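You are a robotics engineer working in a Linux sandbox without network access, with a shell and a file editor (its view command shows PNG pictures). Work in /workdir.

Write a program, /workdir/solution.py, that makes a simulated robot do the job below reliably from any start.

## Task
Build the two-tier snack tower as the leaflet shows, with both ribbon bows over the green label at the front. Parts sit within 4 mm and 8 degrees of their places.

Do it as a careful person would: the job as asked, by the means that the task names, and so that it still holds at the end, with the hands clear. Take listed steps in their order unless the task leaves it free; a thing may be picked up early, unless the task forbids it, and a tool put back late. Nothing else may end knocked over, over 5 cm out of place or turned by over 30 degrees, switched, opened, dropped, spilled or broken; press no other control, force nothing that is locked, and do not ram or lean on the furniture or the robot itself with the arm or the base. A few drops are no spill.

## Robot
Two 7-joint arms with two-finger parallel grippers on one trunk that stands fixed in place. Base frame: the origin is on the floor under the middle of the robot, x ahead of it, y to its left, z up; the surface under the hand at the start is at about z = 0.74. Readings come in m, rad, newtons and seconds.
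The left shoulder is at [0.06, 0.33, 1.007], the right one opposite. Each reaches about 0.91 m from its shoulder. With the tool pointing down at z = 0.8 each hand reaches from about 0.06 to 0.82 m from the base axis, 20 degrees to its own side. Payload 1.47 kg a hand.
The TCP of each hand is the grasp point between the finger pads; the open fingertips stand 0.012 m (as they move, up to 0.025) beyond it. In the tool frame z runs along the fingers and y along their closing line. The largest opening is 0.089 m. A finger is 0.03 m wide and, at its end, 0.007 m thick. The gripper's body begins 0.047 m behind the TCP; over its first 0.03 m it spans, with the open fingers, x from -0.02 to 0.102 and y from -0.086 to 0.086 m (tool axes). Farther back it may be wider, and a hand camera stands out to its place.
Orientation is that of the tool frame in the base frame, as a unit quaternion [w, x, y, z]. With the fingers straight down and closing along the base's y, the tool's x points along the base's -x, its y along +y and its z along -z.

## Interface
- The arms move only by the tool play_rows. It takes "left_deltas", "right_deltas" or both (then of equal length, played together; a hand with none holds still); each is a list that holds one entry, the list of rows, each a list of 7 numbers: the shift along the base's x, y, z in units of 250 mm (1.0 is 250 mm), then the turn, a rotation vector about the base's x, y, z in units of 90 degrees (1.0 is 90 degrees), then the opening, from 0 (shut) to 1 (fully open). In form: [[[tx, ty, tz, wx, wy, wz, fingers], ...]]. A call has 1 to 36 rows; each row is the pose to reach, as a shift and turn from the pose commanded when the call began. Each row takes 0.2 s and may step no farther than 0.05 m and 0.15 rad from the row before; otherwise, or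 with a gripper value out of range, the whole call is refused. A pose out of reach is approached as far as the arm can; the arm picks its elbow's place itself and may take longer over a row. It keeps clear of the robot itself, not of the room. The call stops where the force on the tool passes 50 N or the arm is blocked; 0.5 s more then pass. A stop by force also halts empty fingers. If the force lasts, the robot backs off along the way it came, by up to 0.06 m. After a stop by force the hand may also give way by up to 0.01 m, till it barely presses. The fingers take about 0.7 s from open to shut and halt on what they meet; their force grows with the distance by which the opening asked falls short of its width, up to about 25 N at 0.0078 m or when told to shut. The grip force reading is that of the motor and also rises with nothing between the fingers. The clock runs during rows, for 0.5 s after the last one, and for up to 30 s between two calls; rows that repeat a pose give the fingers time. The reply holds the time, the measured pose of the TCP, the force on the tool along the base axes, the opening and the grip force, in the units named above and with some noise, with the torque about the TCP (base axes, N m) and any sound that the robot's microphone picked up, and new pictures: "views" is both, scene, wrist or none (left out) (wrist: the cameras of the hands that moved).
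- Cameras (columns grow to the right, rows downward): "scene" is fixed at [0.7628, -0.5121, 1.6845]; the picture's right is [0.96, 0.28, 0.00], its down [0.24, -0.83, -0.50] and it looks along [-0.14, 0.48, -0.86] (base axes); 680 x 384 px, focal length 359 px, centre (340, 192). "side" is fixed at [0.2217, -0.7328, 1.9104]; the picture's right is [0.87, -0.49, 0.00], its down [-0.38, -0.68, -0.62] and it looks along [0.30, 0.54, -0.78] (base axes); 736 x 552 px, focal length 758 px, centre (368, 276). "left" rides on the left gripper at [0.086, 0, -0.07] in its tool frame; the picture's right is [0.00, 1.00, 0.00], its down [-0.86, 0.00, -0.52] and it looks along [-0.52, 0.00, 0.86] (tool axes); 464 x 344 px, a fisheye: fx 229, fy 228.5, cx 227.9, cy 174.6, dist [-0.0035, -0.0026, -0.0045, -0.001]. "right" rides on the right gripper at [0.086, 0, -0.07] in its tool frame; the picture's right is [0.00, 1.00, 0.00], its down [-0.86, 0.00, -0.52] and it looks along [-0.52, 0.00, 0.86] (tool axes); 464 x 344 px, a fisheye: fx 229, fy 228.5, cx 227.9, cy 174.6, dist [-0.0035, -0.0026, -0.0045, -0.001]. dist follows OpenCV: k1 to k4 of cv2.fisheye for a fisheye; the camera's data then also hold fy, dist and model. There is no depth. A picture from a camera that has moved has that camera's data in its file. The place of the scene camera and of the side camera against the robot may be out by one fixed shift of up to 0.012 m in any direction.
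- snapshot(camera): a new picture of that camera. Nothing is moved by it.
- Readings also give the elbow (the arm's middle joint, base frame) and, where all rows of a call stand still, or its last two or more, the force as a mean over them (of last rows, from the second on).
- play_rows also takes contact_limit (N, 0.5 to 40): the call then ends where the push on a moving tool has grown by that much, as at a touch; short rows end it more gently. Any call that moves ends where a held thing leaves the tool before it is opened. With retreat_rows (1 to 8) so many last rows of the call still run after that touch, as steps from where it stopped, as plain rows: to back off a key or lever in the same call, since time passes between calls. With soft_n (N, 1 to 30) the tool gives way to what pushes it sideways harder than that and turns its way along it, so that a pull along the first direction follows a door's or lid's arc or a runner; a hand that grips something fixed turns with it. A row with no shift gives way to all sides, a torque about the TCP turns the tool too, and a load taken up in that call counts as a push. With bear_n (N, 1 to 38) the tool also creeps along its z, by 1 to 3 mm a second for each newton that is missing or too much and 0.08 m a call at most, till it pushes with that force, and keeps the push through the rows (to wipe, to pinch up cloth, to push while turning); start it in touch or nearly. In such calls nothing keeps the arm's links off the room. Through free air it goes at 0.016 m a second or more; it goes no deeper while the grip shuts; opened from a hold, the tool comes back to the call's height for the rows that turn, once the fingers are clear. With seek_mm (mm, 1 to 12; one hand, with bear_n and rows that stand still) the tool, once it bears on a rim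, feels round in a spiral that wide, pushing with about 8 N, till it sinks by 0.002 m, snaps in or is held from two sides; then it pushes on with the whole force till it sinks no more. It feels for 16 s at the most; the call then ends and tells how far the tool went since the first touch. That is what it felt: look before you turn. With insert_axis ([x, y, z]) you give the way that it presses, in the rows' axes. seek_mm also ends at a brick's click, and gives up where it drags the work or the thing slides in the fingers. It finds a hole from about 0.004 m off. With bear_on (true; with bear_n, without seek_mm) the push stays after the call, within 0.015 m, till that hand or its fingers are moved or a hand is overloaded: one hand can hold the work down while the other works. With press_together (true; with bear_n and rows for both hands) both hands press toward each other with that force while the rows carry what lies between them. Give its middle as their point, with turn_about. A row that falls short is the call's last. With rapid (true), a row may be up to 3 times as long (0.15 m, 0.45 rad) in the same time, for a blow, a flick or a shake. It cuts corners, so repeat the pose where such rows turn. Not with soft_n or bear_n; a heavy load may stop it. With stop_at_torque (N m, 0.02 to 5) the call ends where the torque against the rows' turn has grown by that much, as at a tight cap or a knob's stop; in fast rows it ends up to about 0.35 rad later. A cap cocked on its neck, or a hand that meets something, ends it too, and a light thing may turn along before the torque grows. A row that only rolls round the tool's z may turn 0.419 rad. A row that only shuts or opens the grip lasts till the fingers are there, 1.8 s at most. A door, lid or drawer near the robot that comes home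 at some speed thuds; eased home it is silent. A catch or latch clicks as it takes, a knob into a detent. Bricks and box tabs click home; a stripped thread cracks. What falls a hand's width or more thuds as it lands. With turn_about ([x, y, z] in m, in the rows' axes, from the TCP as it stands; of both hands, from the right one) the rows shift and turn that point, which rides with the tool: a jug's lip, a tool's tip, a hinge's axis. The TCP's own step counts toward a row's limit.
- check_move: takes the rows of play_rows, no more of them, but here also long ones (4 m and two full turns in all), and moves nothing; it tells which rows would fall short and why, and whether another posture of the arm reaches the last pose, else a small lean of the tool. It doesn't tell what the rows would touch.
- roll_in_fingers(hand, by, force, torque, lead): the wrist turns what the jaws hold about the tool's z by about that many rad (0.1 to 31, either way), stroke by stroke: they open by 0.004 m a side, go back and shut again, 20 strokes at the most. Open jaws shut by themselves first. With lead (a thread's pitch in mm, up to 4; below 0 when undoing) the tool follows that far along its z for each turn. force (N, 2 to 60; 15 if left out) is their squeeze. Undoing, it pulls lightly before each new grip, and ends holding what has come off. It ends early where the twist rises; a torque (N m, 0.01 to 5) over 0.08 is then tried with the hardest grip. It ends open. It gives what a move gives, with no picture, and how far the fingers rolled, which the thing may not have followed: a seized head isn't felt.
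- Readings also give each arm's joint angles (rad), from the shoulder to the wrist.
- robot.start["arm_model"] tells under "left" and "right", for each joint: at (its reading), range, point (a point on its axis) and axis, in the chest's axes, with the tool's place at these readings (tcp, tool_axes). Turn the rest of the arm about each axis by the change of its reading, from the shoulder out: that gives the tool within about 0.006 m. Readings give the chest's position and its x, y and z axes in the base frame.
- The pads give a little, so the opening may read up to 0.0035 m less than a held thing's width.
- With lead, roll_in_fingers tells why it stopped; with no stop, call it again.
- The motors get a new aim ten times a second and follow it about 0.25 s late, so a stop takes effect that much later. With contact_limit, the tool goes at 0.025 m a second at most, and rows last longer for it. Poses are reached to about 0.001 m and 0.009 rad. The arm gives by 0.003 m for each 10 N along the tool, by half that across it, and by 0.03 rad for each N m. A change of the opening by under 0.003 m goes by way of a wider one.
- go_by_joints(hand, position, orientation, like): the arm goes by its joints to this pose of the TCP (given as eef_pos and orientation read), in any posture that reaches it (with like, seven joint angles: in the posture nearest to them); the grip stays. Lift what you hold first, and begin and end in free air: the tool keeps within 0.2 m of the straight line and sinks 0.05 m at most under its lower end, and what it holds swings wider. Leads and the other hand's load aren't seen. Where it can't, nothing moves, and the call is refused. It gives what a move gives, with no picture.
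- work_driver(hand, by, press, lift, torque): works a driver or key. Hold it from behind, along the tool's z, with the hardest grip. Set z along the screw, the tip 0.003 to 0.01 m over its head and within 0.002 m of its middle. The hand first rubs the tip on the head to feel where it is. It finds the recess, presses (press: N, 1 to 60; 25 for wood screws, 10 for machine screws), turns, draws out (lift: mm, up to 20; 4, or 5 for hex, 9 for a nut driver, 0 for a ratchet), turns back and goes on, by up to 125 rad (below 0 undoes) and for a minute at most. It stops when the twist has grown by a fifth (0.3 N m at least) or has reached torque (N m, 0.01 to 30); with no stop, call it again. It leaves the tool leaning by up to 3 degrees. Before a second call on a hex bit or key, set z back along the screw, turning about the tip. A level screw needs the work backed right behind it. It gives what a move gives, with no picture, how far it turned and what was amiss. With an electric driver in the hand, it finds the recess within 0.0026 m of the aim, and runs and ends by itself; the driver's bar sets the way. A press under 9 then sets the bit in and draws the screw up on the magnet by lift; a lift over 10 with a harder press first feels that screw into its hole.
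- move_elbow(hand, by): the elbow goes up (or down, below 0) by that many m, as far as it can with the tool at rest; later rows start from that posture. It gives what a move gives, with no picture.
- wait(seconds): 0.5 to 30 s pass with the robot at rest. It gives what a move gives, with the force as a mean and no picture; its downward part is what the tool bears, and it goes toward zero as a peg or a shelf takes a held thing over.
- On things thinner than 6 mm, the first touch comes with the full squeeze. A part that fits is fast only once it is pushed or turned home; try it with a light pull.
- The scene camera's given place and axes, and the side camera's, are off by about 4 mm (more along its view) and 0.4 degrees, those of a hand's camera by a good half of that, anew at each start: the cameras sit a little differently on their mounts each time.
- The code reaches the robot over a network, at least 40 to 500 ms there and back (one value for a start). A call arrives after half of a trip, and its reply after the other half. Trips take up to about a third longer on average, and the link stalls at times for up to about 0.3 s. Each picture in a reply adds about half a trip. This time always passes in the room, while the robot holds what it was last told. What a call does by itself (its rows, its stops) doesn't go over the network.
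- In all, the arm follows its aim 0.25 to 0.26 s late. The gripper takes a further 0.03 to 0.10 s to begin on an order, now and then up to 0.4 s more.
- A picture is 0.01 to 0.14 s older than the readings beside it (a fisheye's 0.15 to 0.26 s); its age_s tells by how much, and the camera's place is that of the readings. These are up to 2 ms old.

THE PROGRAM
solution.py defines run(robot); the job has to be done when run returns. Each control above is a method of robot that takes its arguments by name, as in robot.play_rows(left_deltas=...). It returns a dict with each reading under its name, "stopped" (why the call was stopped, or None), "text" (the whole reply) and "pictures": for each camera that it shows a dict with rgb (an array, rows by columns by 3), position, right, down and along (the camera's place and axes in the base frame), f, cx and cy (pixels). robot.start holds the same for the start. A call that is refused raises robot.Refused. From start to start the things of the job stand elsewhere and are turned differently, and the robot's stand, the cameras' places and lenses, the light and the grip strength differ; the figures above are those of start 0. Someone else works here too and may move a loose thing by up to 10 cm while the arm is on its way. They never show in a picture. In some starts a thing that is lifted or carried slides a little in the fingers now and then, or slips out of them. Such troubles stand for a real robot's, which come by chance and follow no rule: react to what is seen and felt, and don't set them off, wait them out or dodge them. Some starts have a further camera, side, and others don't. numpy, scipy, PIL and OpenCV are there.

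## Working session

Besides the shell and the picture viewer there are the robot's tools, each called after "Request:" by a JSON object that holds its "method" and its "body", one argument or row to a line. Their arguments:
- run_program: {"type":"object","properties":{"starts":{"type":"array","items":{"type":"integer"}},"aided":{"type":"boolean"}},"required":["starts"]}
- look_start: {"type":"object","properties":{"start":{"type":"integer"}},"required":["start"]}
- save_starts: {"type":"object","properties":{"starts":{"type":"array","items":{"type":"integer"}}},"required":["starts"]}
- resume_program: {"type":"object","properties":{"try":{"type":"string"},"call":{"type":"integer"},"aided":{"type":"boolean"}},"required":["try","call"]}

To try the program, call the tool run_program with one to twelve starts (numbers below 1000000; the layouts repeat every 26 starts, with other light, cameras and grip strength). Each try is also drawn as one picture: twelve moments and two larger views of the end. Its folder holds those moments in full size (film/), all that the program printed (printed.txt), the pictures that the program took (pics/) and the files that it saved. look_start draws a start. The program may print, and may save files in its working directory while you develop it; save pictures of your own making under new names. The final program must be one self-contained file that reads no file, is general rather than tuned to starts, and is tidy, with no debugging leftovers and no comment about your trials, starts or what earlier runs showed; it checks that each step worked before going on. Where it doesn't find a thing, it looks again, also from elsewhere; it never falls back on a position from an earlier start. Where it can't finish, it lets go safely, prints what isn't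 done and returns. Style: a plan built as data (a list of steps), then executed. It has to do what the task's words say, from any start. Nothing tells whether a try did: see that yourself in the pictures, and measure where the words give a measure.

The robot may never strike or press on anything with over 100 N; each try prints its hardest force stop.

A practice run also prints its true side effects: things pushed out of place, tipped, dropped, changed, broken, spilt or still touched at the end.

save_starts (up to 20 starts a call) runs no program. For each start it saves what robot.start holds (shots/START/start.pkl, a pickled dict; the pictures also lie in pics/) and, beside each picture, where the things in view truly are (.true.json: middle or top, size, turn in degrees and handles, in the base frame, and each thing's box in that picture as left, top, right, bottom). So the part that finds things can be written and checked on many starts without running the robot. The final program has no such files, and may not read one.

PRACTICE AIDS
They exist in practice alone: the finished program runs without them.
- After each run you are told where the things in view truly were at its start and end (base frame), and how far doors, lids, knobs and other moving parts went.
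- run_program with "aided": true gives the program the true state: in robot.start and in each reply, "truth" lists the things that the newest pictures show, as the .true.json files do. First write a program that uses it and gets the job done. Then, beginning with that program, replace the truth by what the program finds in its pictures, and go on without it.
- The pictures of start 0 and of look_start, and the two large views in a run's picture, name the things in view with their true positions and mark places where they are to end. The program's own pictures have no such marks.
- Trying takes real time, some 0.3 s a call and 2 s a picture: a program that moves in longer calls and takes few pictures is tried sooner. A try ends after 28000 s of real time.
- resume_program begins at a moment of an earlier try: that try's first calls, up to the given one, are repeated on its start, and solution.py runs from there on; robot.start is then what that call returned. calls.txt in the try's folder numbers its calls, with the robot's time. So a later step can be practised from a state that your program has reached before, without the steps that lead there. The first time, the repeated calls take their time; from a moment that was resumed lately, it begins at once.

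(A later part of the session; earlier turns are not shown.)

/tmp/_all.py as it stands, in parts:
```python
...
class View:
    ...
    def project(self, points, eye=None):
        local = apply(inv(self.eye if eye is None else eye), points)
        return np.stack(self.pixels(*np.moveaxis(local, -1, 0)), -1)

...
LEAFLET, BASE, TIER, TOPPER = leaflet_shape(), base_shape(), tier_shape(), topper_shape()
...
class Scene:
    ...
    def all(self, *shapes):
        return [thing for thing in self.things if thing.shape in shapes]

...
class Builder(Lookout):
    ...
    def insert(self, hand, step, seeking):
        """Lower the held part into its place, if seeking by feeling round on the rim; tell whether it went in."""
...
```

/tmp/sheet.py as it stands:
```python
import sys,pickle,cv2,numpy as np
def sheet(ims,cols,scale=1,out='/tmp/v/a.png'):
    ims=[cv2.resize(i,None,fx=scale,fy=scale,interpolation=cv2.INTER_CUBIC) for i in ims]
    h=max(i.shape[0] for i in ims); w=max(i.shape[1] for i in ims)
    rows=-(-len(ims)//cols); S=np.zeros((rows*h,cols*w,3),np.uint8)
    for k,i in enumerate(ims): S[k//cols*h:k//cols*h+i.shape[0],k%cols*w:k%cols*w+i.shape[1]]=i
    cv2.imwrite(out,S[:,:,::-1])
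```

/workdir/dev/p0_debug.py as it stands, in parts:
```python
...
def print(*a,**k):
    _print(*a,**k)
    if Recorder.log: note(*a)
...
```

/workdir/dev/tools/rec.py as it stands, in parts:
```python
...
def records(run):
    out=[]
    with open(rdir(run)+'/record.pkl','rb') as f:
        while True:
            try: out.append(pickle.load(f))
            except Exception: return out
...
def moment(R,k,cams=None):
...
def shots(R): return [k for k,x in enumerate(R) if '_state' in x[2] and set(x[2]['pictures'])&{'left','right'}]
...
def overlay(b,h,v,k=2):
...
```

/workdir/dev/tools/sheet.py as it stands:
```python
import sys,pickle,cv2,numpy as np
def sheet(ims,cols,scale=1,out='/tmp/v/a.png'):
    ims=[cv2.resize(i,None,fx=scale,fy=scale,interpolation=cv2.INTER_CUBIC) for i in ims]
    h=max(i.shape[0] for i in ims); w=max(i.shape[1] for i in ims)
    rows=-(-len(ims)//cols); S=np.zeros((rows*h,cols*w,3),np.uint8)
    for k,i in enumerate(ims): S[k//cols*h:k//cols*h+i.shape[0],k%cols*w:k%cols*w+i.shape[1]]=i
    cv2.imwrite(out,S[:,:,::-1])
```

```bash
cd /workdir; sed -n 300,346p runs/016_start30/notes.txt | cut -c1-170; cat dev/tools/rec.py | head -70
```

```text
[545] follow upper tier [ 0.87 -0.15 -0.12] 0.352 0.87 77
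[545] track small hoop [-0.07 -0.93  1.57] 0.299 0.889 90
[545] STEP put the crescent in the post 1.08e+03
[545] fetch right crescent topper [ 0.7344 -0.3023  0.8038] slant 3.33 0.014 0.009 0.929
[549] track crescent topper [0.07 0.71 0.06] 0.786 0.9 70
[553] gripped 0 [ 0.4091 -0.3524  0.7829] 0.178 [-0.4 -0.4 -0.1]
[557] follow upper tier [-0.26  0.46  0.11] 0.301 0.871 85
[557] measure crescent topper [0.4  0.35 5.6 ] 1.66 0.533 30
[559] follow upper tier [ 0.02 -0.05 -0.05] 0.21 0.878 90
[559] measure crescent topper [0.3043 0.0504 0.934 ] 0.901 0.567 30
[562] short right [ 0.001  -0.      0.0199] stopped in row 9 (right hand): the force on the tool changed by as much as was asked; the  [-0.7  0.   0.5]
[562] INSERT put the crescent in the post [ 0.68 -0.01 16.95] 0.194 [-0.7  0.   0.5]
[563] short right [ 0.0007 -0.0001  0.0209] stopped in row 3 (right hand): the force on the tool changed by as much as was asked; the  [0.6 0.  0.6]
[563] PUSHED [ 0.68 -0.11 16.95] [0.6 0.  0.6]
[567] follow upper tier [-0.22 -0.06 -0.04] 0.0677 0.897 87
[567] measure crescent topper [0.08 0.53 0.47] 1.06 0.462 39
[570] short right [ 0.0014 -0.      0.0194] stopped in row 9 (right hand): the force on the tool changed by as much as was asked; the  [-0.3 -0.2  0.7]
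[570] INSERT put the crescent in the post [ 0.94  0.46 16.53] 0.235 [-0.3 -0.2  0.7]
[571] short right [-0.     -0.0004  0.0204] stopped in row 3 (right hand): the force on the tool changed by as much as was asked; the  [-0.2  1.1  0.3]
[571] PUSHED [-0.36 -0.35 16.42] [-0.2  1.1  0.3]
[575] follow upper tier [ 0.02 -0.13 -0.07] 0.158 0.92 88
[575] measure crescent topper [ 0.11  0.01 -0.02] 0.199 0.474 38
[578] short right [-0.0001  0.0001  0.02  ] stopped in row 10 (right hand): the force on the tool changed by as much as was asked; the [0.2 0.1 0.7]
[578] INSERT put the crescent in the post [-0.14  0.33 16.51] 0.191 [0.2 0.1 0.7]
[579] short right [-0.0001  0.0001  0.0205] stopped in row 3 (right hand): the force on the tool changed by as much as was asked; the  [-0.1 -0.3  0.7]
[579] PUSHED [-0.14  0.43 16.51] [-0.1 -0.3  0.7]
[583] follow upper tier [ 0.1  -0.05 -0.05] 0.116 0.901 91
[583] measure crescent topper [ 0.16 -0.5   0.5 ] 0.168 0.543 35
[586] short right [0.0005 0.0007 0.0194] stopped in row 10 (right hand): the force on the tool changed by as much as was asked; the [ 0.1 -0.1  1.1]
[586] INSERT put the crescent in the post [ 0.59  0.72 16.17] 0.409 [ 0.1 -0.1  1.1]
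[587] short right [0.0006 0.0005 0.0202] stopped in row 4 (right hand): the force on the tool changed by as much as was asked; the  [ 0.5 -0.7  1. ]
[587] PUSHED [ 0.75  0.57 16.16] [ 0.5 -0.7  1. ]
[591] follow upper tier [-0.13  0.03 -0.  ] 0.0895 0.899 89
[591] measure crescent topper [ 0.18  0.27 -0.16] 1.4 0.447 38
[594] short right [ 0.0017 -0.0001  0.0197] stopped in row 10 (right hand): the force on the tool changed by as much as was asked; the [-0.7 -0.4  0.7]
[594] INSERT put the crescent in the post [ 1.32 -0.83 16.44] 0.34 [-0.7 -0.4  0.7]
[595] short right [0.0017 0.0001 0.0203] stopped in row 3 (right hand): the force on the tool changed by as much as was asked; the  [0.4 0.4 0.2]
[595] PUSHED [ 1.62 -0.43 16.34] [0.4 0.4 0.2]
[597] set down [ 0.3627 -0.0293  0.77  ] [-0. -0.  1.] 2.81
[600] measure crescent topper [-0.58  0.23 -0.07] 0.44 0.55 40
[602] short right [0.0004 0.0013 0.0037] stopped in row 14 (right hand): the force on the tool changed by as much as was asked; the [-0.3  0.1  0. ]
[602] down at [  0.6    0.99 -12.16]
[606] gone crescent topper [ 0.3626 -0.0293  0.7889] 182 939 0.213 61
[606] Trouble, put the crescent in the post: the crescent topper is not where it was.
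[614] gone crescent topper [ 0.3626 -0.0293  0.7889] 26 1627 0.205 297
[614] follow upper tier [0.4  0.41 0.18] 0.0716 0.378 37
[614] search crescent topper [ 0.3485 -0.0662  0.7477] 889 0.79 0.67
import sys; sys.path.insert(0,'/workdir/dev')
from env import *
import env
def rdir(run): return glob.glob(f'/workdir/runs/{run}*')[0] if not os.path.isdir(f'/workdir/runs/{run}') else f'/workdir/runs/{run}'
def records(run):
    out=[]
    with open(rdir(run)+'/record.pkl','rb') as f:
        while True:
            try: out.append(pickle.load(f))
            except Exception: return out
def decode(r):
    r=dict(r)
    if r.get('pictures'): r['pictures']={k:{**p,'rgb':cv2.imdecode(p['rgb'],1)} for k,p in r['pictures'].items()}
    return r
class Stop(BaseException): pass
class Replay:
    class Refused(Exception): pass
    def __init__(s,R,until=10**9): s.R=R; s.k=0; s.until=until; s.start=decode(R[0][2])
    def __getattr__(s,name):
        def call(**a):
            s.k+=1
            if s.k>=len(s.R) or s.k>s.until or s.R[s.k][0]!=name: raise Stop(f'{s.k} {name}')
            r=s.R[s.k][2]
            if 'refused' in r: raise s.Refused(r['refused'])
            return decode(r)
        return call
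def moment(R,k,cams=None):
    "builder with the state at call k, its hand and view"
    r=decode(R[k][2]); st=r['_state']; Recorder.count=k
    class Rb: start={**decode(R[0][2]),**r}
    b=Builder(Rb); b.scene.mat=st['mat']; b.scene.things=[Thing(SHAPES[n],f,PLAN[i+1] if i else None) for n,f,i in st['things']]
    for h in b.hands:
        m,held=st['hands'][h.side]; h.camera.mount=m; h.held=held and Thing(SHAPES[held[0]],held[1]); h.opening=h.width
    side=[x for x in r['pictures'] if x in('left','right')][0]; h=[x for x in b.hands if x.side==side][0]
    if cams is not None: h.camera.mat,h.camera.wood=cams.get(side,(h.camera.mat,h.camera.wood))
    v=View(r['pictures'][side],h.camera,[*placed(h.tool,HOUSING[:2]+fingers(h.width)),*b.other(h).solids()[0]])
    if cams is not None: cams[side]=(h.camera.mat,h.camera.wood)
    return b,h,v
def shots(R): return [k for k,x in enumerate(R) if '_state' in x[2] and set(x[2]['pictures'])&{'left','right'}]
def views_between(R,a,c,at=None):
    "views of calls a..c, with the builder and mounts of the first picture after c (or at)"
    S=shots(R); b,_,_=moment(R,at or min([x for x in S if x>c] or [S[-1]])); V=[]; cams={}
    for k in S:
        if a<=k<=c:
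            _,h,v=moment(R,k,cams); v.camera=[x for x in b.hands if x.side==h.side][0].camera; v.k=k; V.append(v)
    return b,V
def overlay(b,h,v,k=2):
    items=[(t.shape,t.frame) for t in b.scene.things]+([(h.held.shape,h.tool@h.held.frame)] if h.held else [])
    im=cv2.resize(v.image,None,fx=k,fy=k,interpolation=cv2.INTER_CUBIC)
    for i,(sh,f) in enumerate(items):
        oth=np.vstack([np.zeros((0,17))]+[placed(g,s2.solids) for j,(s2,g) in enumerate(items) if j!=i])
        e=visible_edges(sh,f,v,oth)
        if len(e):
            for q in (v.project(apply(f,e[:,:3]))+.5)*k-.5: cv2.circle(im,tuple((q*4).round().astype(int).tolist()),4,(255,0,255),-1,cv2.LINE_AA,2)
    return im
def show(run,ks,k=1.5,labels=True,cols=2):
    R=records(run); S=shots(R); ims=[]
    for c in ks:
        c=max(x for x in S if x<=c); b,h,v=moment(R,c); im=overlay(b,h,v,k); cv2.putText(im,str(c),(5,20),0,.7,(255,255,255),2); ims.append(im)
        if labels: ims.append(cv2.resize(PAL[v.labels],None,fx=k,fy=k,interpolation=cv2.INTER_NEAREST))
    sheet(ims,cols)
if __name__=='__main__':
    if sys.argv[1]=='redo':
        R=records(sys.argv[2]); os.chdir(rdir(sys.argv[2]))
        try: run(Replay(R))
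        except Stop as e: print('stop',e)
    else: show(sys.argv[1],[int(a) for a in sys.argv[2:] if a!='-n'],labels='-n' not in sys.argv)
```

```bash
cd /workdir; grep -h -E "crescent" runs/016_start44/notes.txt runs/016_start55/notes.txt runs/016_start45/notes.txt runs/015_start26/printed.txt runs/015_start35/printed.txt | cut -c1-170 | head -60
```

```text
[35] search crescent topper [ 0.7355 -0.4028  0.8045] 1136 0.76 0.57
[446] STEP put the crescent in the post 723
[446] fetch right crescent topper [ 0.7355 -0.4028  0.8045] slant 5.26 0.014 0.009 0.897
[450] track crescent topper [0.01 0.4  0.02] 0.791 0.829 70
[458] measure crescent topper [ 0.03 -0.25 -0.07] 0.255 0.583 24
[461] INSERT put the crescent in the post [0.4638 0.1499 0.8823] 0.253 [0.1 0.4 1.1]
[465] track crescent topper [0.16 1.37 0.25] 0.552 0.711 76
[472] final crescent topper [ 0.02  1.53 -0.03] 0.652 0.643 291
[35] search crescent topper [ 0.7312 -0.3913  0.8035] 1293 0.75 0.63
[676] STEP put the crescent in the post 1.15e+03
[676] fetch right crescent topper [ 0.7312 -0.3913  0.8035] slant 4.19 0.014 0.009 0.981
[680] track crescent topper [-0.69  0.84  0.15] 0.255 0.75 68
[688] measure crescent topper [-0.09  0.76  2.44] 1.62 0.706 34
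[691] INSERT put the crescent in the post [ 0.55  0.73 -1.89] 0.143 [ 0.2 -0.1  1.9]
[695] track crescent topper [ 0.42 -1.38 -0.24] 0.238 0.613 75
[702] final crescent topper [ 0.32 -1.23 -0.5 ] 0.113 0.62 287
[36] search crescent topper [ 0.7336 -0.4145  0.8036] 1350 0.73 0.62
[615] STEP put the crescent in the post 1.08e+03
[615] fetch right crescent topper [ 0.7336 -0.4145  0.8036] slant 3.34 0.014 0.009 0.927
[618] track crescent topper [0.23 0.94 0.18] 0.33 0.871 70
[626] measure crescent topper [ 0.16 -1.25  1.93] 1.99 0.769 26
[629] INSERT put the crescent in the post [ 0.85 -1.04 -1.68] 0.211 [-0.4  0.1  1.7]
[633] track crescent topper [-0.36 -1.58 -0.19] 0.727 0.46 50
[640] final crescent topper [-0.4  -1.56  0.05] 0.865 0.633 267
[652] final crescent topper [-0.38 -1.51 -0.1 ] 0.667 0.568 266
[39] search crescent topper [ 0.7359 -0.352   0.8005] 1330 0.79 0.62
[430] STEP put the crescent in the post 754
[430] fetch right crescent topper [ 0.7359 -0.352   0.8005] slant 3.46 0.051 0.007 0.000678
[434] track crescent topper [-1.28 -0.54  0.15] 0.487 0.765 85
[441] measure crescent topper [-1.1184  1.006   1.0789] 1.38 0.713 87
[444] INSERT put the crescent in the post [-0.06 -0.06 -0.16] 0.209 [-0.6 -0.4  1.2]
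[448] track crescent topper [-0.7363  0.8043  0.6643] 2.17 0.737 95
[456] final crescent topper [-0.9   0.78  0.14] 2.43 0.7 283
[36] search crescent topper [ 0.7343 -0.3034  0.8035] 1061 0.66 0.67
[504] STEP put the crescent in the post 833
[504] fetch right crescent topper [ 0.7343 -0.3034  0.8035] slant 4.14 0.014 0.009 1
[508] track crescent topper [-0.6   0.9   0.11] 0.323 0.843 70
[515] measure crescent topper [ 0.05  0.97 -0.  ] 1.96 0.757 37
[518] INSERT put the crescent in the post [-0.06 -0.09  0.24] 0.374 [0.1 0.4 0.7]
[522] track crescent topper [ 0.35 -1.36 -0.16] 0.769 0.52 50
[530] final crescent topper [-0.38  1.46  0.29] 2.07 0.702 282
```

```bash
cd /workdir/dev; python3 tools/rec.py 016_start30 549 557 567 600 -n; cat p5_fit.py
```

```text
# ---------------------------------------------------------------- fitting shapes to pictures

LEVEL_SPREAD = (0.005, 0.005, 0, 0, 0, 0.1)
FREE_SPREAD = (0.005, 0.005, 0.005, 0.1, 0.1, 0.1)
SEATED_SPREAD = (0.002, 0.002, 0.001, 0.02, 0.02, 0.04)
HELD_SPREAD = (0.002, 0.0007, 0.0015, 0.006, 0.03, 0.006)
LINEAR = np.linspace(0, 1, 256) ** 2.5


def nudged(frame, middle, changes, axes=np.eye(3)):
    """The frame, shifted and turned about its middle by changes (n, 6) given along some axes."""
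    changes, centre = np.atleast_2d(changes), apply(frame, middle)
    spins = Rotation.from_rotvec(changes[:, 3:] @ axes.T).as_matrix()
    out = np.tile(np.eye(4), (len(changes), 1, 1))
    out[:, :3, :3] = spins @ frame[:3, :3]
    out[:, :3, 3] = centre + changes[:, :3] @ axes.T + spins @ (frame[:3, 3] - centre)
    return out


def coverage(patches, frames, views, maps):
    """For each pose: the evidence summed over the patches' pixels, and the number of those that count."""
    frames = np.reshape(frames, (-1, 4, 4))
    score, area = np.zeros((2, len(frames)))
    points, normals = patches[:, :3].T.astype(np.float32), patches[:, 3:].T.astype(np.float32)
    offsets = (points * normals).sum(0)
    for view, weights in zip(views, maps):
        local = (inv(view.eye) @ frames).astype(np.float32)
        middles = local[:, :3, :3] @ points.mean(1) + local[:, :3, 3]
        reach = np.ptp(points, axis=1).max() / 2
        chosen = np.nonzero(middles[:, 2] + reach > 0.6 * np.linalg.norm(middles, axis=1))[0]
        for part in np.array_split(chosen, len(chosen) // 400 + 1):
            if len(part):
                axes, places = local[part, :3, :3], local[part, :3, 3]
                x, y, z = np.moveaxis(axes @ points + places[..., None], 1, 0)
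                facing = -(places[:, None] @ axes)[:, 0] @ normals - offsets
                square = x * x + y * y + z * z
                size = np.maximum(facing, 0) / (square * np.sqrt(square)) * view.focal[0] ** 2
                found = sample(weights, *view.pixels(x, y, z))
                score[part] += (size * found).sum(1)
                area[part] += (size * np.minimum(2 * np.abs(found), 1)).sum(1)
    return score, area


def guesses(shape, rest, views, maps, ground, count, rng):
    """Poses at rest that put a point of the shape on a pixel of its colour."""
    spots = [np.nonzero(weights > 0.6) for weights in maps]
    total = sum(len(rows) for rows, _ in spots)
    out = [np.zeros((0, 4, 4))]
    for view, (rows, columns) in zip(views, spots):
        picks = rng.integers(len(rows) or 1, size=count * len(rows) // max(total, 1))
        rays = view.rays(columns[picks], rows[picks])
        frames = np.tile(np.eye(4), (len(picks), 1, 1))
        frames[:, :3, :3] = about(2, rng.uniform(-np.pi, np.pi, len(picks)))
        frames = frames @ rest
        patches = shape.patches[rng.integers(len(shape.patches), size=len(picks))]
        points = (frames[:, :3, :3] @ patches[:, :3, None])[..., 0] + frames[:, :3, 3]
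        normals = (frames[:, :3, :3] @ patches[:, 3:, None])[..., 0]
        lengths = (MAT_TOP + points[:, 2] - view.eye[2, 3]) / np.minimum(rays[:, 2], -1e-3)
        frames[:, :2, 3] += (view.eye[:3, 3] + lengths[:, None] * rays - points)[:, :2]
        frames[:, 2, 3] += ground(frames[:, :3, :3] @ shape.middle + frames[:, :3, 3])
        out.append(frames[((normals * rays).sum(1) < 0) & (rays[:, 2] < -0.4)])
    return np.concatenate(out)


def climb(shape, frame, views, maps, spread, rng, rounds=7, axes=np.eye(3)):
    """The pose near the given one that covers its colour best, and its score."""
    for scale in np.geomspace(1, 0.12, rounds):
        changes = rng.normal(size=(90, 6)) * spread * scale * (rng.random((90, 6)) < 0.7)
        changes[0] = 0
        scores = coverage(shape.patches, nudged(frame, shape.middle, changes, axes), views, maps)[0]
        order = np.argsort(-scores)
        frames = nudged(frame, shape.middle, [changes[order[0]], changes[order[:8]].mean(0)], axes)
        scores = coverage(shape.patches, frames, views, maps)[0]
        frame = frames[scores.argmax()]
    return frame, scores.max()


def visible_edges(shape, frame, view, others):
    """The rows of the shape's edges that this view can show; the last column now tells creases from the outline."""
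    eye = view.eye[:3, 3]
    edges = moved(frame, shape.edges)
    sight = unit(eye - edges[:, :3])
    a, b = (sight * edges[:, 6:9]).sum(1), (sight * edges[:, 9:12]).sum(1)
    crease = (edges[:, 12] > 0) & (np.minimum(a, b) > 0.08)
    border = (np.maximum(a, b) > 0.05 * edges[:, 12]) & (np.minimum(a, b) <= 0)
    chosen = np.nonzero((crease | border) & (sight @ view.eye[:3, 2] < -0.3))[0]
    pixels = view.project(edges[chosen, :3])
    seen = sample(view.labels, *pixels.T, UNSEEN, cv2.INTER_NEAREST)[0] != UNSEEN if len(chosen) else []
    chosen = chosen[seen]
    own = shape.solids if shape in (BASE, TIER) else []
    points = edges[chosen, :3]
    blocked = hidden(points, eye, others, 0.0015) | hidden(points, eye, own and placed(frame, own), -0.001)
    return np.c_[shape.edges[:, :12], crease][chosen[~blocked]]


def edge_normals(view, edges, frame):
    """The pixels of edge points, and the directions across the edges there."""
    pixels, ahead = (view.project(apply(frame, edges[:, :3] + way * edges[:, 3:6])) for way in (0, 0.001))
    return pixels, unit(ahead - pixels)[:, ::-1] * [1, -1]


def scan_edges(view, pixels, normals, reach, colours):
    """Every half pixel along each normal: the place and strength of an edge there, and how the colours change."""
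    steps = np.arange(-reach - 1.5, reach + 1.6, 0.5)
    lines = pixels[:, None] + steps[:, None] * normals[:, None]
    sideways = normals[:, None, ::-1] * [1, -1]
    light = sum(LINEAR[sample(view.image, *np.moveaxis(lines + k * sideways, -1, 0))] for k in (-1.2, 0, 1.2)) / 3
    light = ndimage.gaussian_filter1d(light, 1.0, axis=1, mode="nearest")
    scale = 102 / (light.mean(1, keepdims=True) + 0.002) ** 0.6
    slopes = np.linalg.norm((light[:, 3:-1] - light[:, 1:-3]) * scale, axis=-1)
    middle, before, after = slopes[:, 1:-1], slopes[:, :-2], slopes[:, 2:]
    peaks = (middle >= before) & (middle >= after)
    offsets = steps[3:-3] + peaks * 0.25 * (after - before) / np.maximum(2 * middle - before - after, 1e-6)
    own = np.isin(sample(view.labels, *np.moveaxis(lines, -1, 0), UNSEEN, cv2.INTER_NEAREST), colours)
    change = ndimage.gaussian_filter1d(np.abs(np.diff(own.astype(float), axis=1)), 2.5, axis=1)[:, 3:-2]
    return offsets, middle * peaks, change


def find_edges(view, pixels, normals, reach, colours, outline):
    """How far along each normal the picture has its edge, in pixels, and how strong that is."""
    offsets, strengths, change = scan_edges(view, pixels, normals, reach, colours)
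    appeal = np.sqrt(strengths) * np.exp(-0.8 * (offsets / reach) ** 2) * (1 + 12 * change * outline[:, None])
    best = np.arange(len(pixels)), appeal.argmax(1)
    return offsets[best] * (appeal[best] > 0), strengths[best]


def edge_scores(shape, frame, frames, view, others, reach=18):
    """For many poses near a frame: how well the shape's edges would lie on the picture's, from 0 to 1."""
    edges = visible_edges(shape, frame, view, others)
    edges = edges[::len(edges) // 100 + 1]
    if not len(edges):
        return np.zeros(len(frames))
    pixels, normals = edge_normals(view, edges, frame)
    offsets, strengths, change = scan_edges(view, pixels, normals, reach, shape.colours)
    worth = strengths ** 2 / (strengths ** 2 + 25) * np.where(edges[:, 12:], 0.7, np.clip(0.7 + 3 * change, 0, 1))
    grid = np.arange(-reach, reach + 0.1, 0.25)
    profiles = (worth[:, None] * np.exp(-((grid[:, None] - offsets[:, None]) / 0.8) ** 2)).max(-1)
    local = (inv(view.eye) @ frames).astype(np.float32)
    points = local[:, :3, :3] @ edges[:, :3].T.astype(np.float32) + local[:, :3, 3:]
    columns, rows = view.pixels(*np.moveaxis(points, 1, 0))
    moves = (columns - pixels[:, 0]) * normals[:, 0] + (rows - pixels[:, 1]) * normals[:, 1]
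    return profiles[np.arange(len(edges)), np.clip((moves + reach) * 4, 0, len(grid) - 1).round().astype(int)].mean(1)


@dataclass
class Fit:
    frame: np.ndarray
    support: float
    count: int


def fit(shape, frame, views, spread=LEVEL_SPREAD, others=(), reach=5, pivot=None, mount_spread=(0,) * 6):
    """Lay the shape's edges on the pictures' edges.

    The spread tells how far the pose may be out, about the shape's middle or along the axes of a
    pivot frame. With a mount spread, the camera's place on its mount is set right too.
    """
    middle, axes = (shape.middle, np.eye(3)) if pivot is None else (apply(inv(frame), pivot[:3, 3]), pivot[:3, :3])
    spread = np.array([*spread, *mount_spread], float)
    free, change = np.nonzero(spread)[0], np.zeros(12)
    support = count = 0
    for span in (reach, reach, (reach + 2) / 2, 2.5, 2, 2):
        trials = change + np.vstack([np.zeros(12), 1e-4 * np.eye(12)[free]])
        frames = nudged(frame, middle, trials[:, :6], axes)
        mounts = np.array([twist(trial[6:]) for trial in trials])
        if span >= 2.5:
            shown = [visible_edges(shape, frames[0], view, others) for view in views]
        slopes, misses, strengths = [], [], []
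        for view, edges in zip(views, shown):
            if len(edges):
                local = inv(view.eye @ mounts) @ frames
                points = edges[:, :3] @ local[:, :3, :3].swapaxes(1, 2) + local[:, None, :3, 3]
                pixels = np.stack(view.pixels(*np.moveaxis(points, -1, 0)), -1)
                normals = edge_normals(view, edges, frames[0])[1]
                miss, strength = find_edges(view, pixels[0], normals, round(2 * span) / 2, shape.colours, 1 - edges[:, 12])
                slopes.append(((pixels[1:] - pixels[0]) * normals).sum(-1).T / 1e-4)
                misses.append(miss)
                strengths.append(strength)
        if not misses:
            break
        slopes, misses, strengths = np.vstack(slopes), np.concatenate(misses), np.concatenate(strengths)
        step, trust = np.zeros(len(free)), np.clip(strengths / 12, 0, 1) ** 2
        for width in (span, span / 2, span / 4):
            weights = trust / (1 + ((misses - slopes @ step) / width) ** 2) ** 2
            step = np.linalg.solve((slopes.T * weights) @ slopes + np.diag(spread[free] ** -2),
                                   slopes.T @ (weights * misses) - change[free] / spread[free] ** 2)
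        change[free] += step
        support = np.mean((np.abs(misses - slopes @ step) < 0.8) & (strengths > 4))
        count = len(misses)
    if change[6:].any():
        views[0].camera.mount = views[0].camera.mount @ twist(change[6:])
    return Fit(nudged(frame, middle, change[:6], axes)[0], float(support), count)


def fit_held(shape, frame, tool, view, others):
    """Fit a shape between the pads, where it may have slid down or swung round since it had this frame."""
    pads, spread = tool @ shift(z=0.012), np.array(HELD_SPREAD) * ((1, 1, 1, 1, 1, 1) if shape in BOXES else (1, 1, 1, 2, 1, 4))
    middle, axes = apply(inv(frame), pads[:3, 3]), tool[:3, :3]
    down = unit(-tool[2, :3] * [1, 0, 1])
    aside, along, pitch = np.mgrid[-4:4.1:0.5, -3:15:0.5, -12:12.1:0.75].reshape(3, -1)
    changes = np.c_[(along[:, None] * down + aside[:, None] * np.cross(Y, down)) / 1000, np.outer(np.radians(pitch), Y)]
    costs = (0.06 * np.log1p(aside ** 2) + 0.05 * np.log1p((pitch / 1.5) ** 2)
             + np.where(along > 0, 0.012, 0.06) * np.log1p(along ** 2))
    start = frame
    for _ in range(2):
        frames = nudged(frame, middle, changes, axes)
        start = frames[(edge_scores(shape, start, frames, view, others) - costs).argmax()]
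        sideways = np.mgrid[0:1, -1.5:1.6:0.25, 0:1, -2:2.1:0.5, 0:1, -3:3.1:0.5].reshape(6, -1).T * [0, 1e-3, 0, 0.0175, 0, 0.0175]
        frames = nudged(start, middle, sideways, axes)
        best = (edge_scores(shape, start, frames, view, others) - 0.01 * ((sideways / spread) ** 2).sum(1)).argmax()
        frame, start = nudged(frame, middle, sideways[best], axes)[0], frames[best]
    return fit(shape, start, [view], spread / 2, others, 2.5, pads)


def presence(shape, frame, views, others):
    """How many of the pixels that should show the shape have its colour, and how many have another."""
    patches, right, wrong = moved(frame, shape.patches), 0.0, 0.0
    for view in views:
        sight = view.eye[:3, 3] - patches[:, :3]
        sizes = (sight * patches[:, 3:]).sum(1) / np.linalg.norm(sight, axis=1) ** 3 * view.focal[0] ** 2
        chosen = (sizes > 0) & (unit(sight) @ view.eye[:3, 2] < -0.55)
        chosen[chosen] = ~hidden(patches[chosen, :3], view.eye[:3, 3], others, 0.002)
        if chosen.any():
            labels = sample(view.labels, *view.project(patches[chosen, :3]).T, UNSEEN, cv2.INTER_NEAREST)[0]
            own = np.isin(labels, shape.colours)
            right += sizes[chosen] @ own
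            wrong += sizes[chosen] @ (~own & (labels < VAGUE))
    return right, wrong
```

View /tmp/v/a.png

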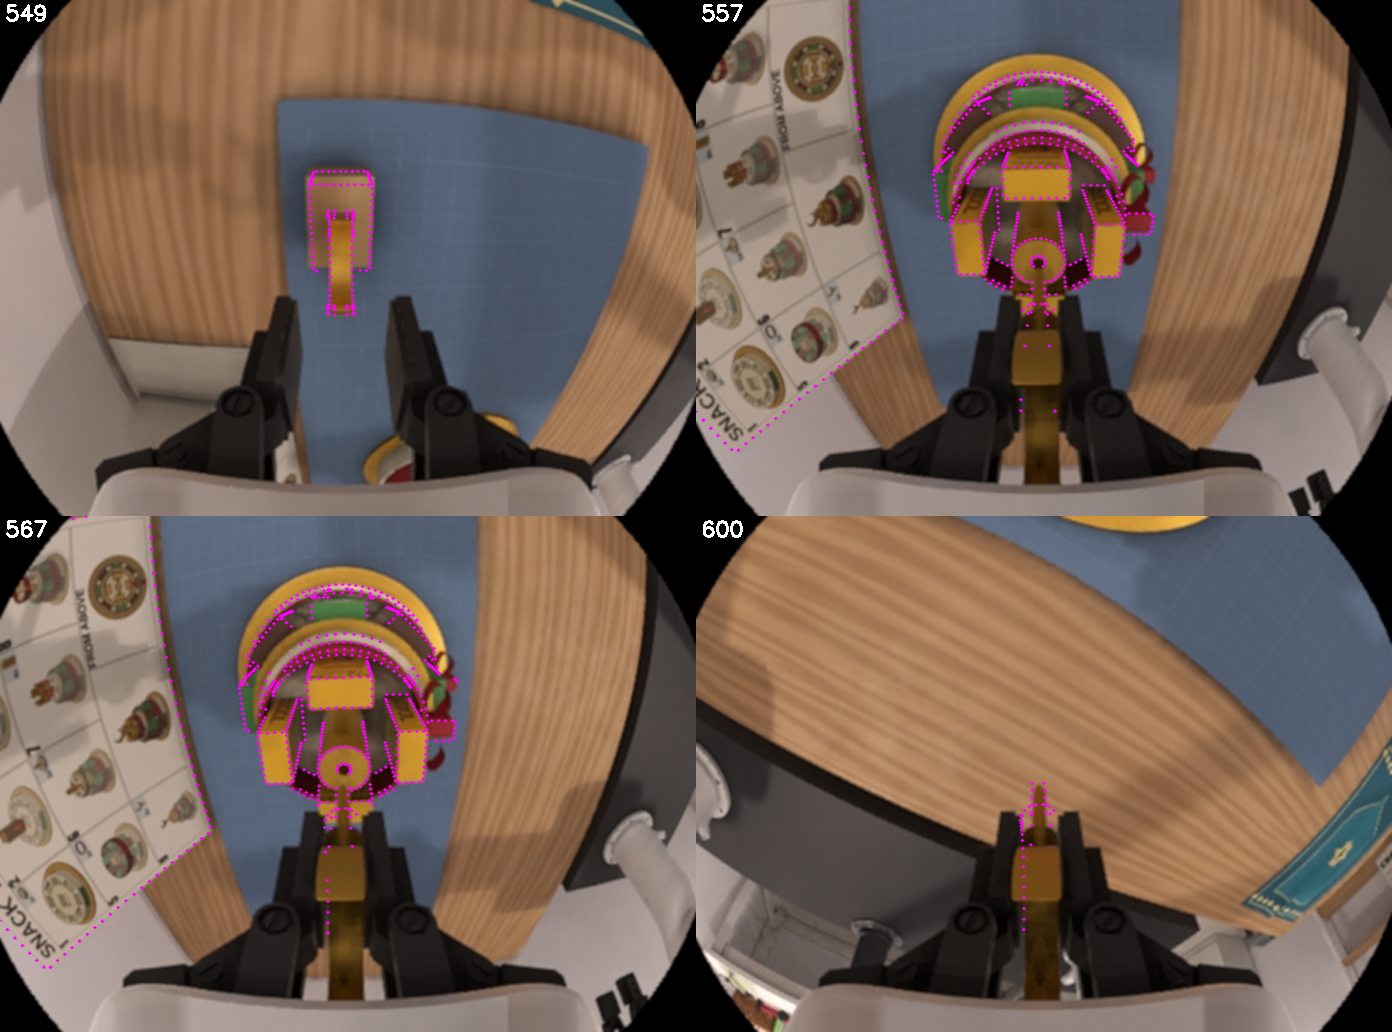

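```bash
cd /workdir/dev; cat env.py | head -60; cat > /tmp/t30.py <<'E'
import sys; sys.path.insert(0,'/workdir/dev/tools')
from rec import *
R=records('016_start30'); S=shots(R); print([s for s in S if s>600][:14])
ims=[]
for c in [s for s in S if s>615][:3]:
    b,h,v=moment(R,c)
    t=b.scene.all(TOPPER)
    if not t:
        b2,_,_=moment(R,[s for s in S if s>c][0]); t=b2.scene.all(TOPPER)
    f=np.array([[0,0,0,0]])
    p=v.project(np.array([[0.3485,-0.0662,0.7477]]))[0]
    x,y=int(p[0]),int(p[1]); im=v.image[max(0,y-50):y+50,max(0,x-60):x+60]
    ims.append(cv2.resize(im,None,fx=4,fy=4,interpolation=cv2.INTER_CUBIC))
for c in (557,567,600):
    b,h,v=moment(R,c); im=overlay(b,h,v,4); ims.append(im[4*150:4*250,4*168:4*288])
for c in (557,567,600):
    b,h,v=moment(R,c); im=cv2.resize(v.image,None,fx=4,fy=4,interpolation=cv2.INTER_CUBIC); ims.append(im[4*150:4*250,4*168:4*288])
sheet(ims,3)
E
python3 /tmp/t30.py
```

```text
import glob,pickle,sys,os,json
_src=''.join(open(f).read() for f in sorted(glob.glob('/workdir/dev/p[0-9]*_*.py')))
open('/tmp/_all.py','w').write(_src)
exec(compile(_src,'/tmp/_all.py','exec'))
np.set_printoptions(precision=4,suppress=True,linewidth=160)
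sys.path.insert(0,'/workdir/dev/tools')
def start_of(s): return pickle.load(open(f'/workdir/shots/{s}/start.pkl','rb'))
def truth_of(s):
    out={}
    for f in sorted(glob.glob(f'/workdir/shots/{s%26}/pics/*.true.json')):
        for t in json.load(open(f))['things']: out[(t['name'],*np.round(t['centre'],2))]=t
    return list(out.values())
SETS={4:'007_start4',22:'007_start22',3:'008_start3',5:'008_start5',9:'008_start9',13:'008_start13',14:'008_start14',16:'008_start16',23:'008_start23'}
def raw_views(s): return pickle.load(open(f'/workdir/runs/{SETS[s]}/views.pkl','rb'))
def room_of(s):
    h=[t for t in truth_of(s) if 'hoop' in t['name']][0]['centre']
    return np.array([round(h[0]/.05-11.6)*.05+.62,round((h[1]+.04)/.05)*.05+.29,0])
def P(p): return {k:(np.array(v) if k in('position','right','down','along') else v) for k,v in p.items()}
from sheet import sheet
def tool_of(st,h): return pose(st[f'{h}_eef_pos'],Rotation.from_quat(np.roll(st[f'{h}_orientation'],-1)).as_matrix())
def views_of(s):
    cams={'left':Camera(),'right':Camera()}; out=[]
    for tag,h,p,st in raw_views(s):
        v=View(p,cams[h],placed(tool_of(st,h),HOUSING[:2]+fingers(st[f'{h}_gripper_width']))); v.tag,v.side=tag,h; out.append(v)
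    return out
def draw(v,items,k=3,crop=None,others=()):
    im=cv2.resize(v.image,None,fx=k,fy=k,interpolation=cv2.INTER_CUBIC); P_=[]
    for sh,f in items:
        e=visible_edges(sh,f,v,others)
        if not len(e): continue
        p=(v.project(apply(f,e[:,:3]))+.5)*k-.5; P_.append(p)
        for q in p: cv2.circle(im,tuple((q*4).round().astype(int).tolist()),4,(255,0,255),-1,cv2.LINE_AA,2)
    if crop and P_:
        c=(np.vstack(P_).min(0)+np.vstack(P_).max(0))/2; im=cv2.getRectSubPix(im,(crop,crop),(float(c[0]),float(c[1])))
    return im
def resid(shape,F,v,others=(),reach=2.5):
    e=visible_edges(shape,F,v,others)
    if not len(e): return e,np.zeros(0),np.zeros(0),np.zeros(0)
    w=moved(F,e); p=v.project(w[:,:3]); n=unit(v.project(w[:,:3]+.001*w[:,3:6])-p)[:,::-1]*[1,-1]
    out=np.where((np.abs(e[:,5])>.9)[:,None],unit(w[:,6:9]+w[:,9:12]),np.cross(w[:,3:6],F[:3,2])); g=((v.project(w[:,:3]+.001*out)-p)*n).sum(1)
    m,s=find_edges(v,p,n,reach,shape.colours,1-e[:,12]); return e,m*np.sign(g),np.abs(g),s
def calibrate(s,V):
    b=[t for t in truth_of(s) if 'base' in t['name']][0]
    F=shift(*b['centre'][:2],MAT_TOP)@turn(Z,b['yaw']+90); out={}
    for h in('left','right'):
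        vs=[v for v in V if v.side==h]
        f=fit(BASE,F,vs,reach=7,mount_spread=[.003]*3+[.005]*3); out[h]=fit(BASE,f.frame,vs,reach=3,mount_spread=[.003]*3+[.005]*3).frame
    return out
KIND={'pan':GREEN_PACK,'cho':BROWN_PACK,'tof':TOFFEE,'car':COLUMN}
def true_frame(t):
    sh=KIND[t['name'][:3]]; thick,wide,tall=sh.size; c=np.array(t['centre']); F=pose(c)@turn(Z,t['yaw']+90)
    if t['tilt']>5:
        h=t['foot_top_z'][1]-t['foot_top_z'][0]
        if abs(h-wide)<.002 and wide!=thick: F=pose(c)@turn(Z,t['yaw'])@turn(X,90)
        else: F=F@turn(Y,t['tilt'])
    return sh,F@shift(z=-tall/2)
PAL=np.array([(150,110,70),(60,90,200),(170,170,170),(255,255,255),(255,140,0),(90,30,10),(255,230,0),(0,200,0),(255,0,0),(30,30,30),(0,0,60)],np.uint8)
def crop(im,c,w,k): return cv2.resize(cv2.getRectSubPix(im,(w,w),(float(c[0]),float(c[1]))),None,fx=k,fy=k,interpolation=cv2.INTER_NEAREST if im.max()==255 and len(np.unique(im))<30 else cv2.INTER_CUBIC)
def near_views(V,p,n):
    ok=[v for v in V if sample(v.labels,*v.project(np.array([p])).T,UNSEEN,cv2.INTER_NEAREST)[0,0]!=UNSEEN and (p-v.eye[:3,3])@v.eye[:3,2]>0]
[606, 609, 612, 614, 616, 619, 622, 624, 627, 630, 632, 635, 638, 640]
```

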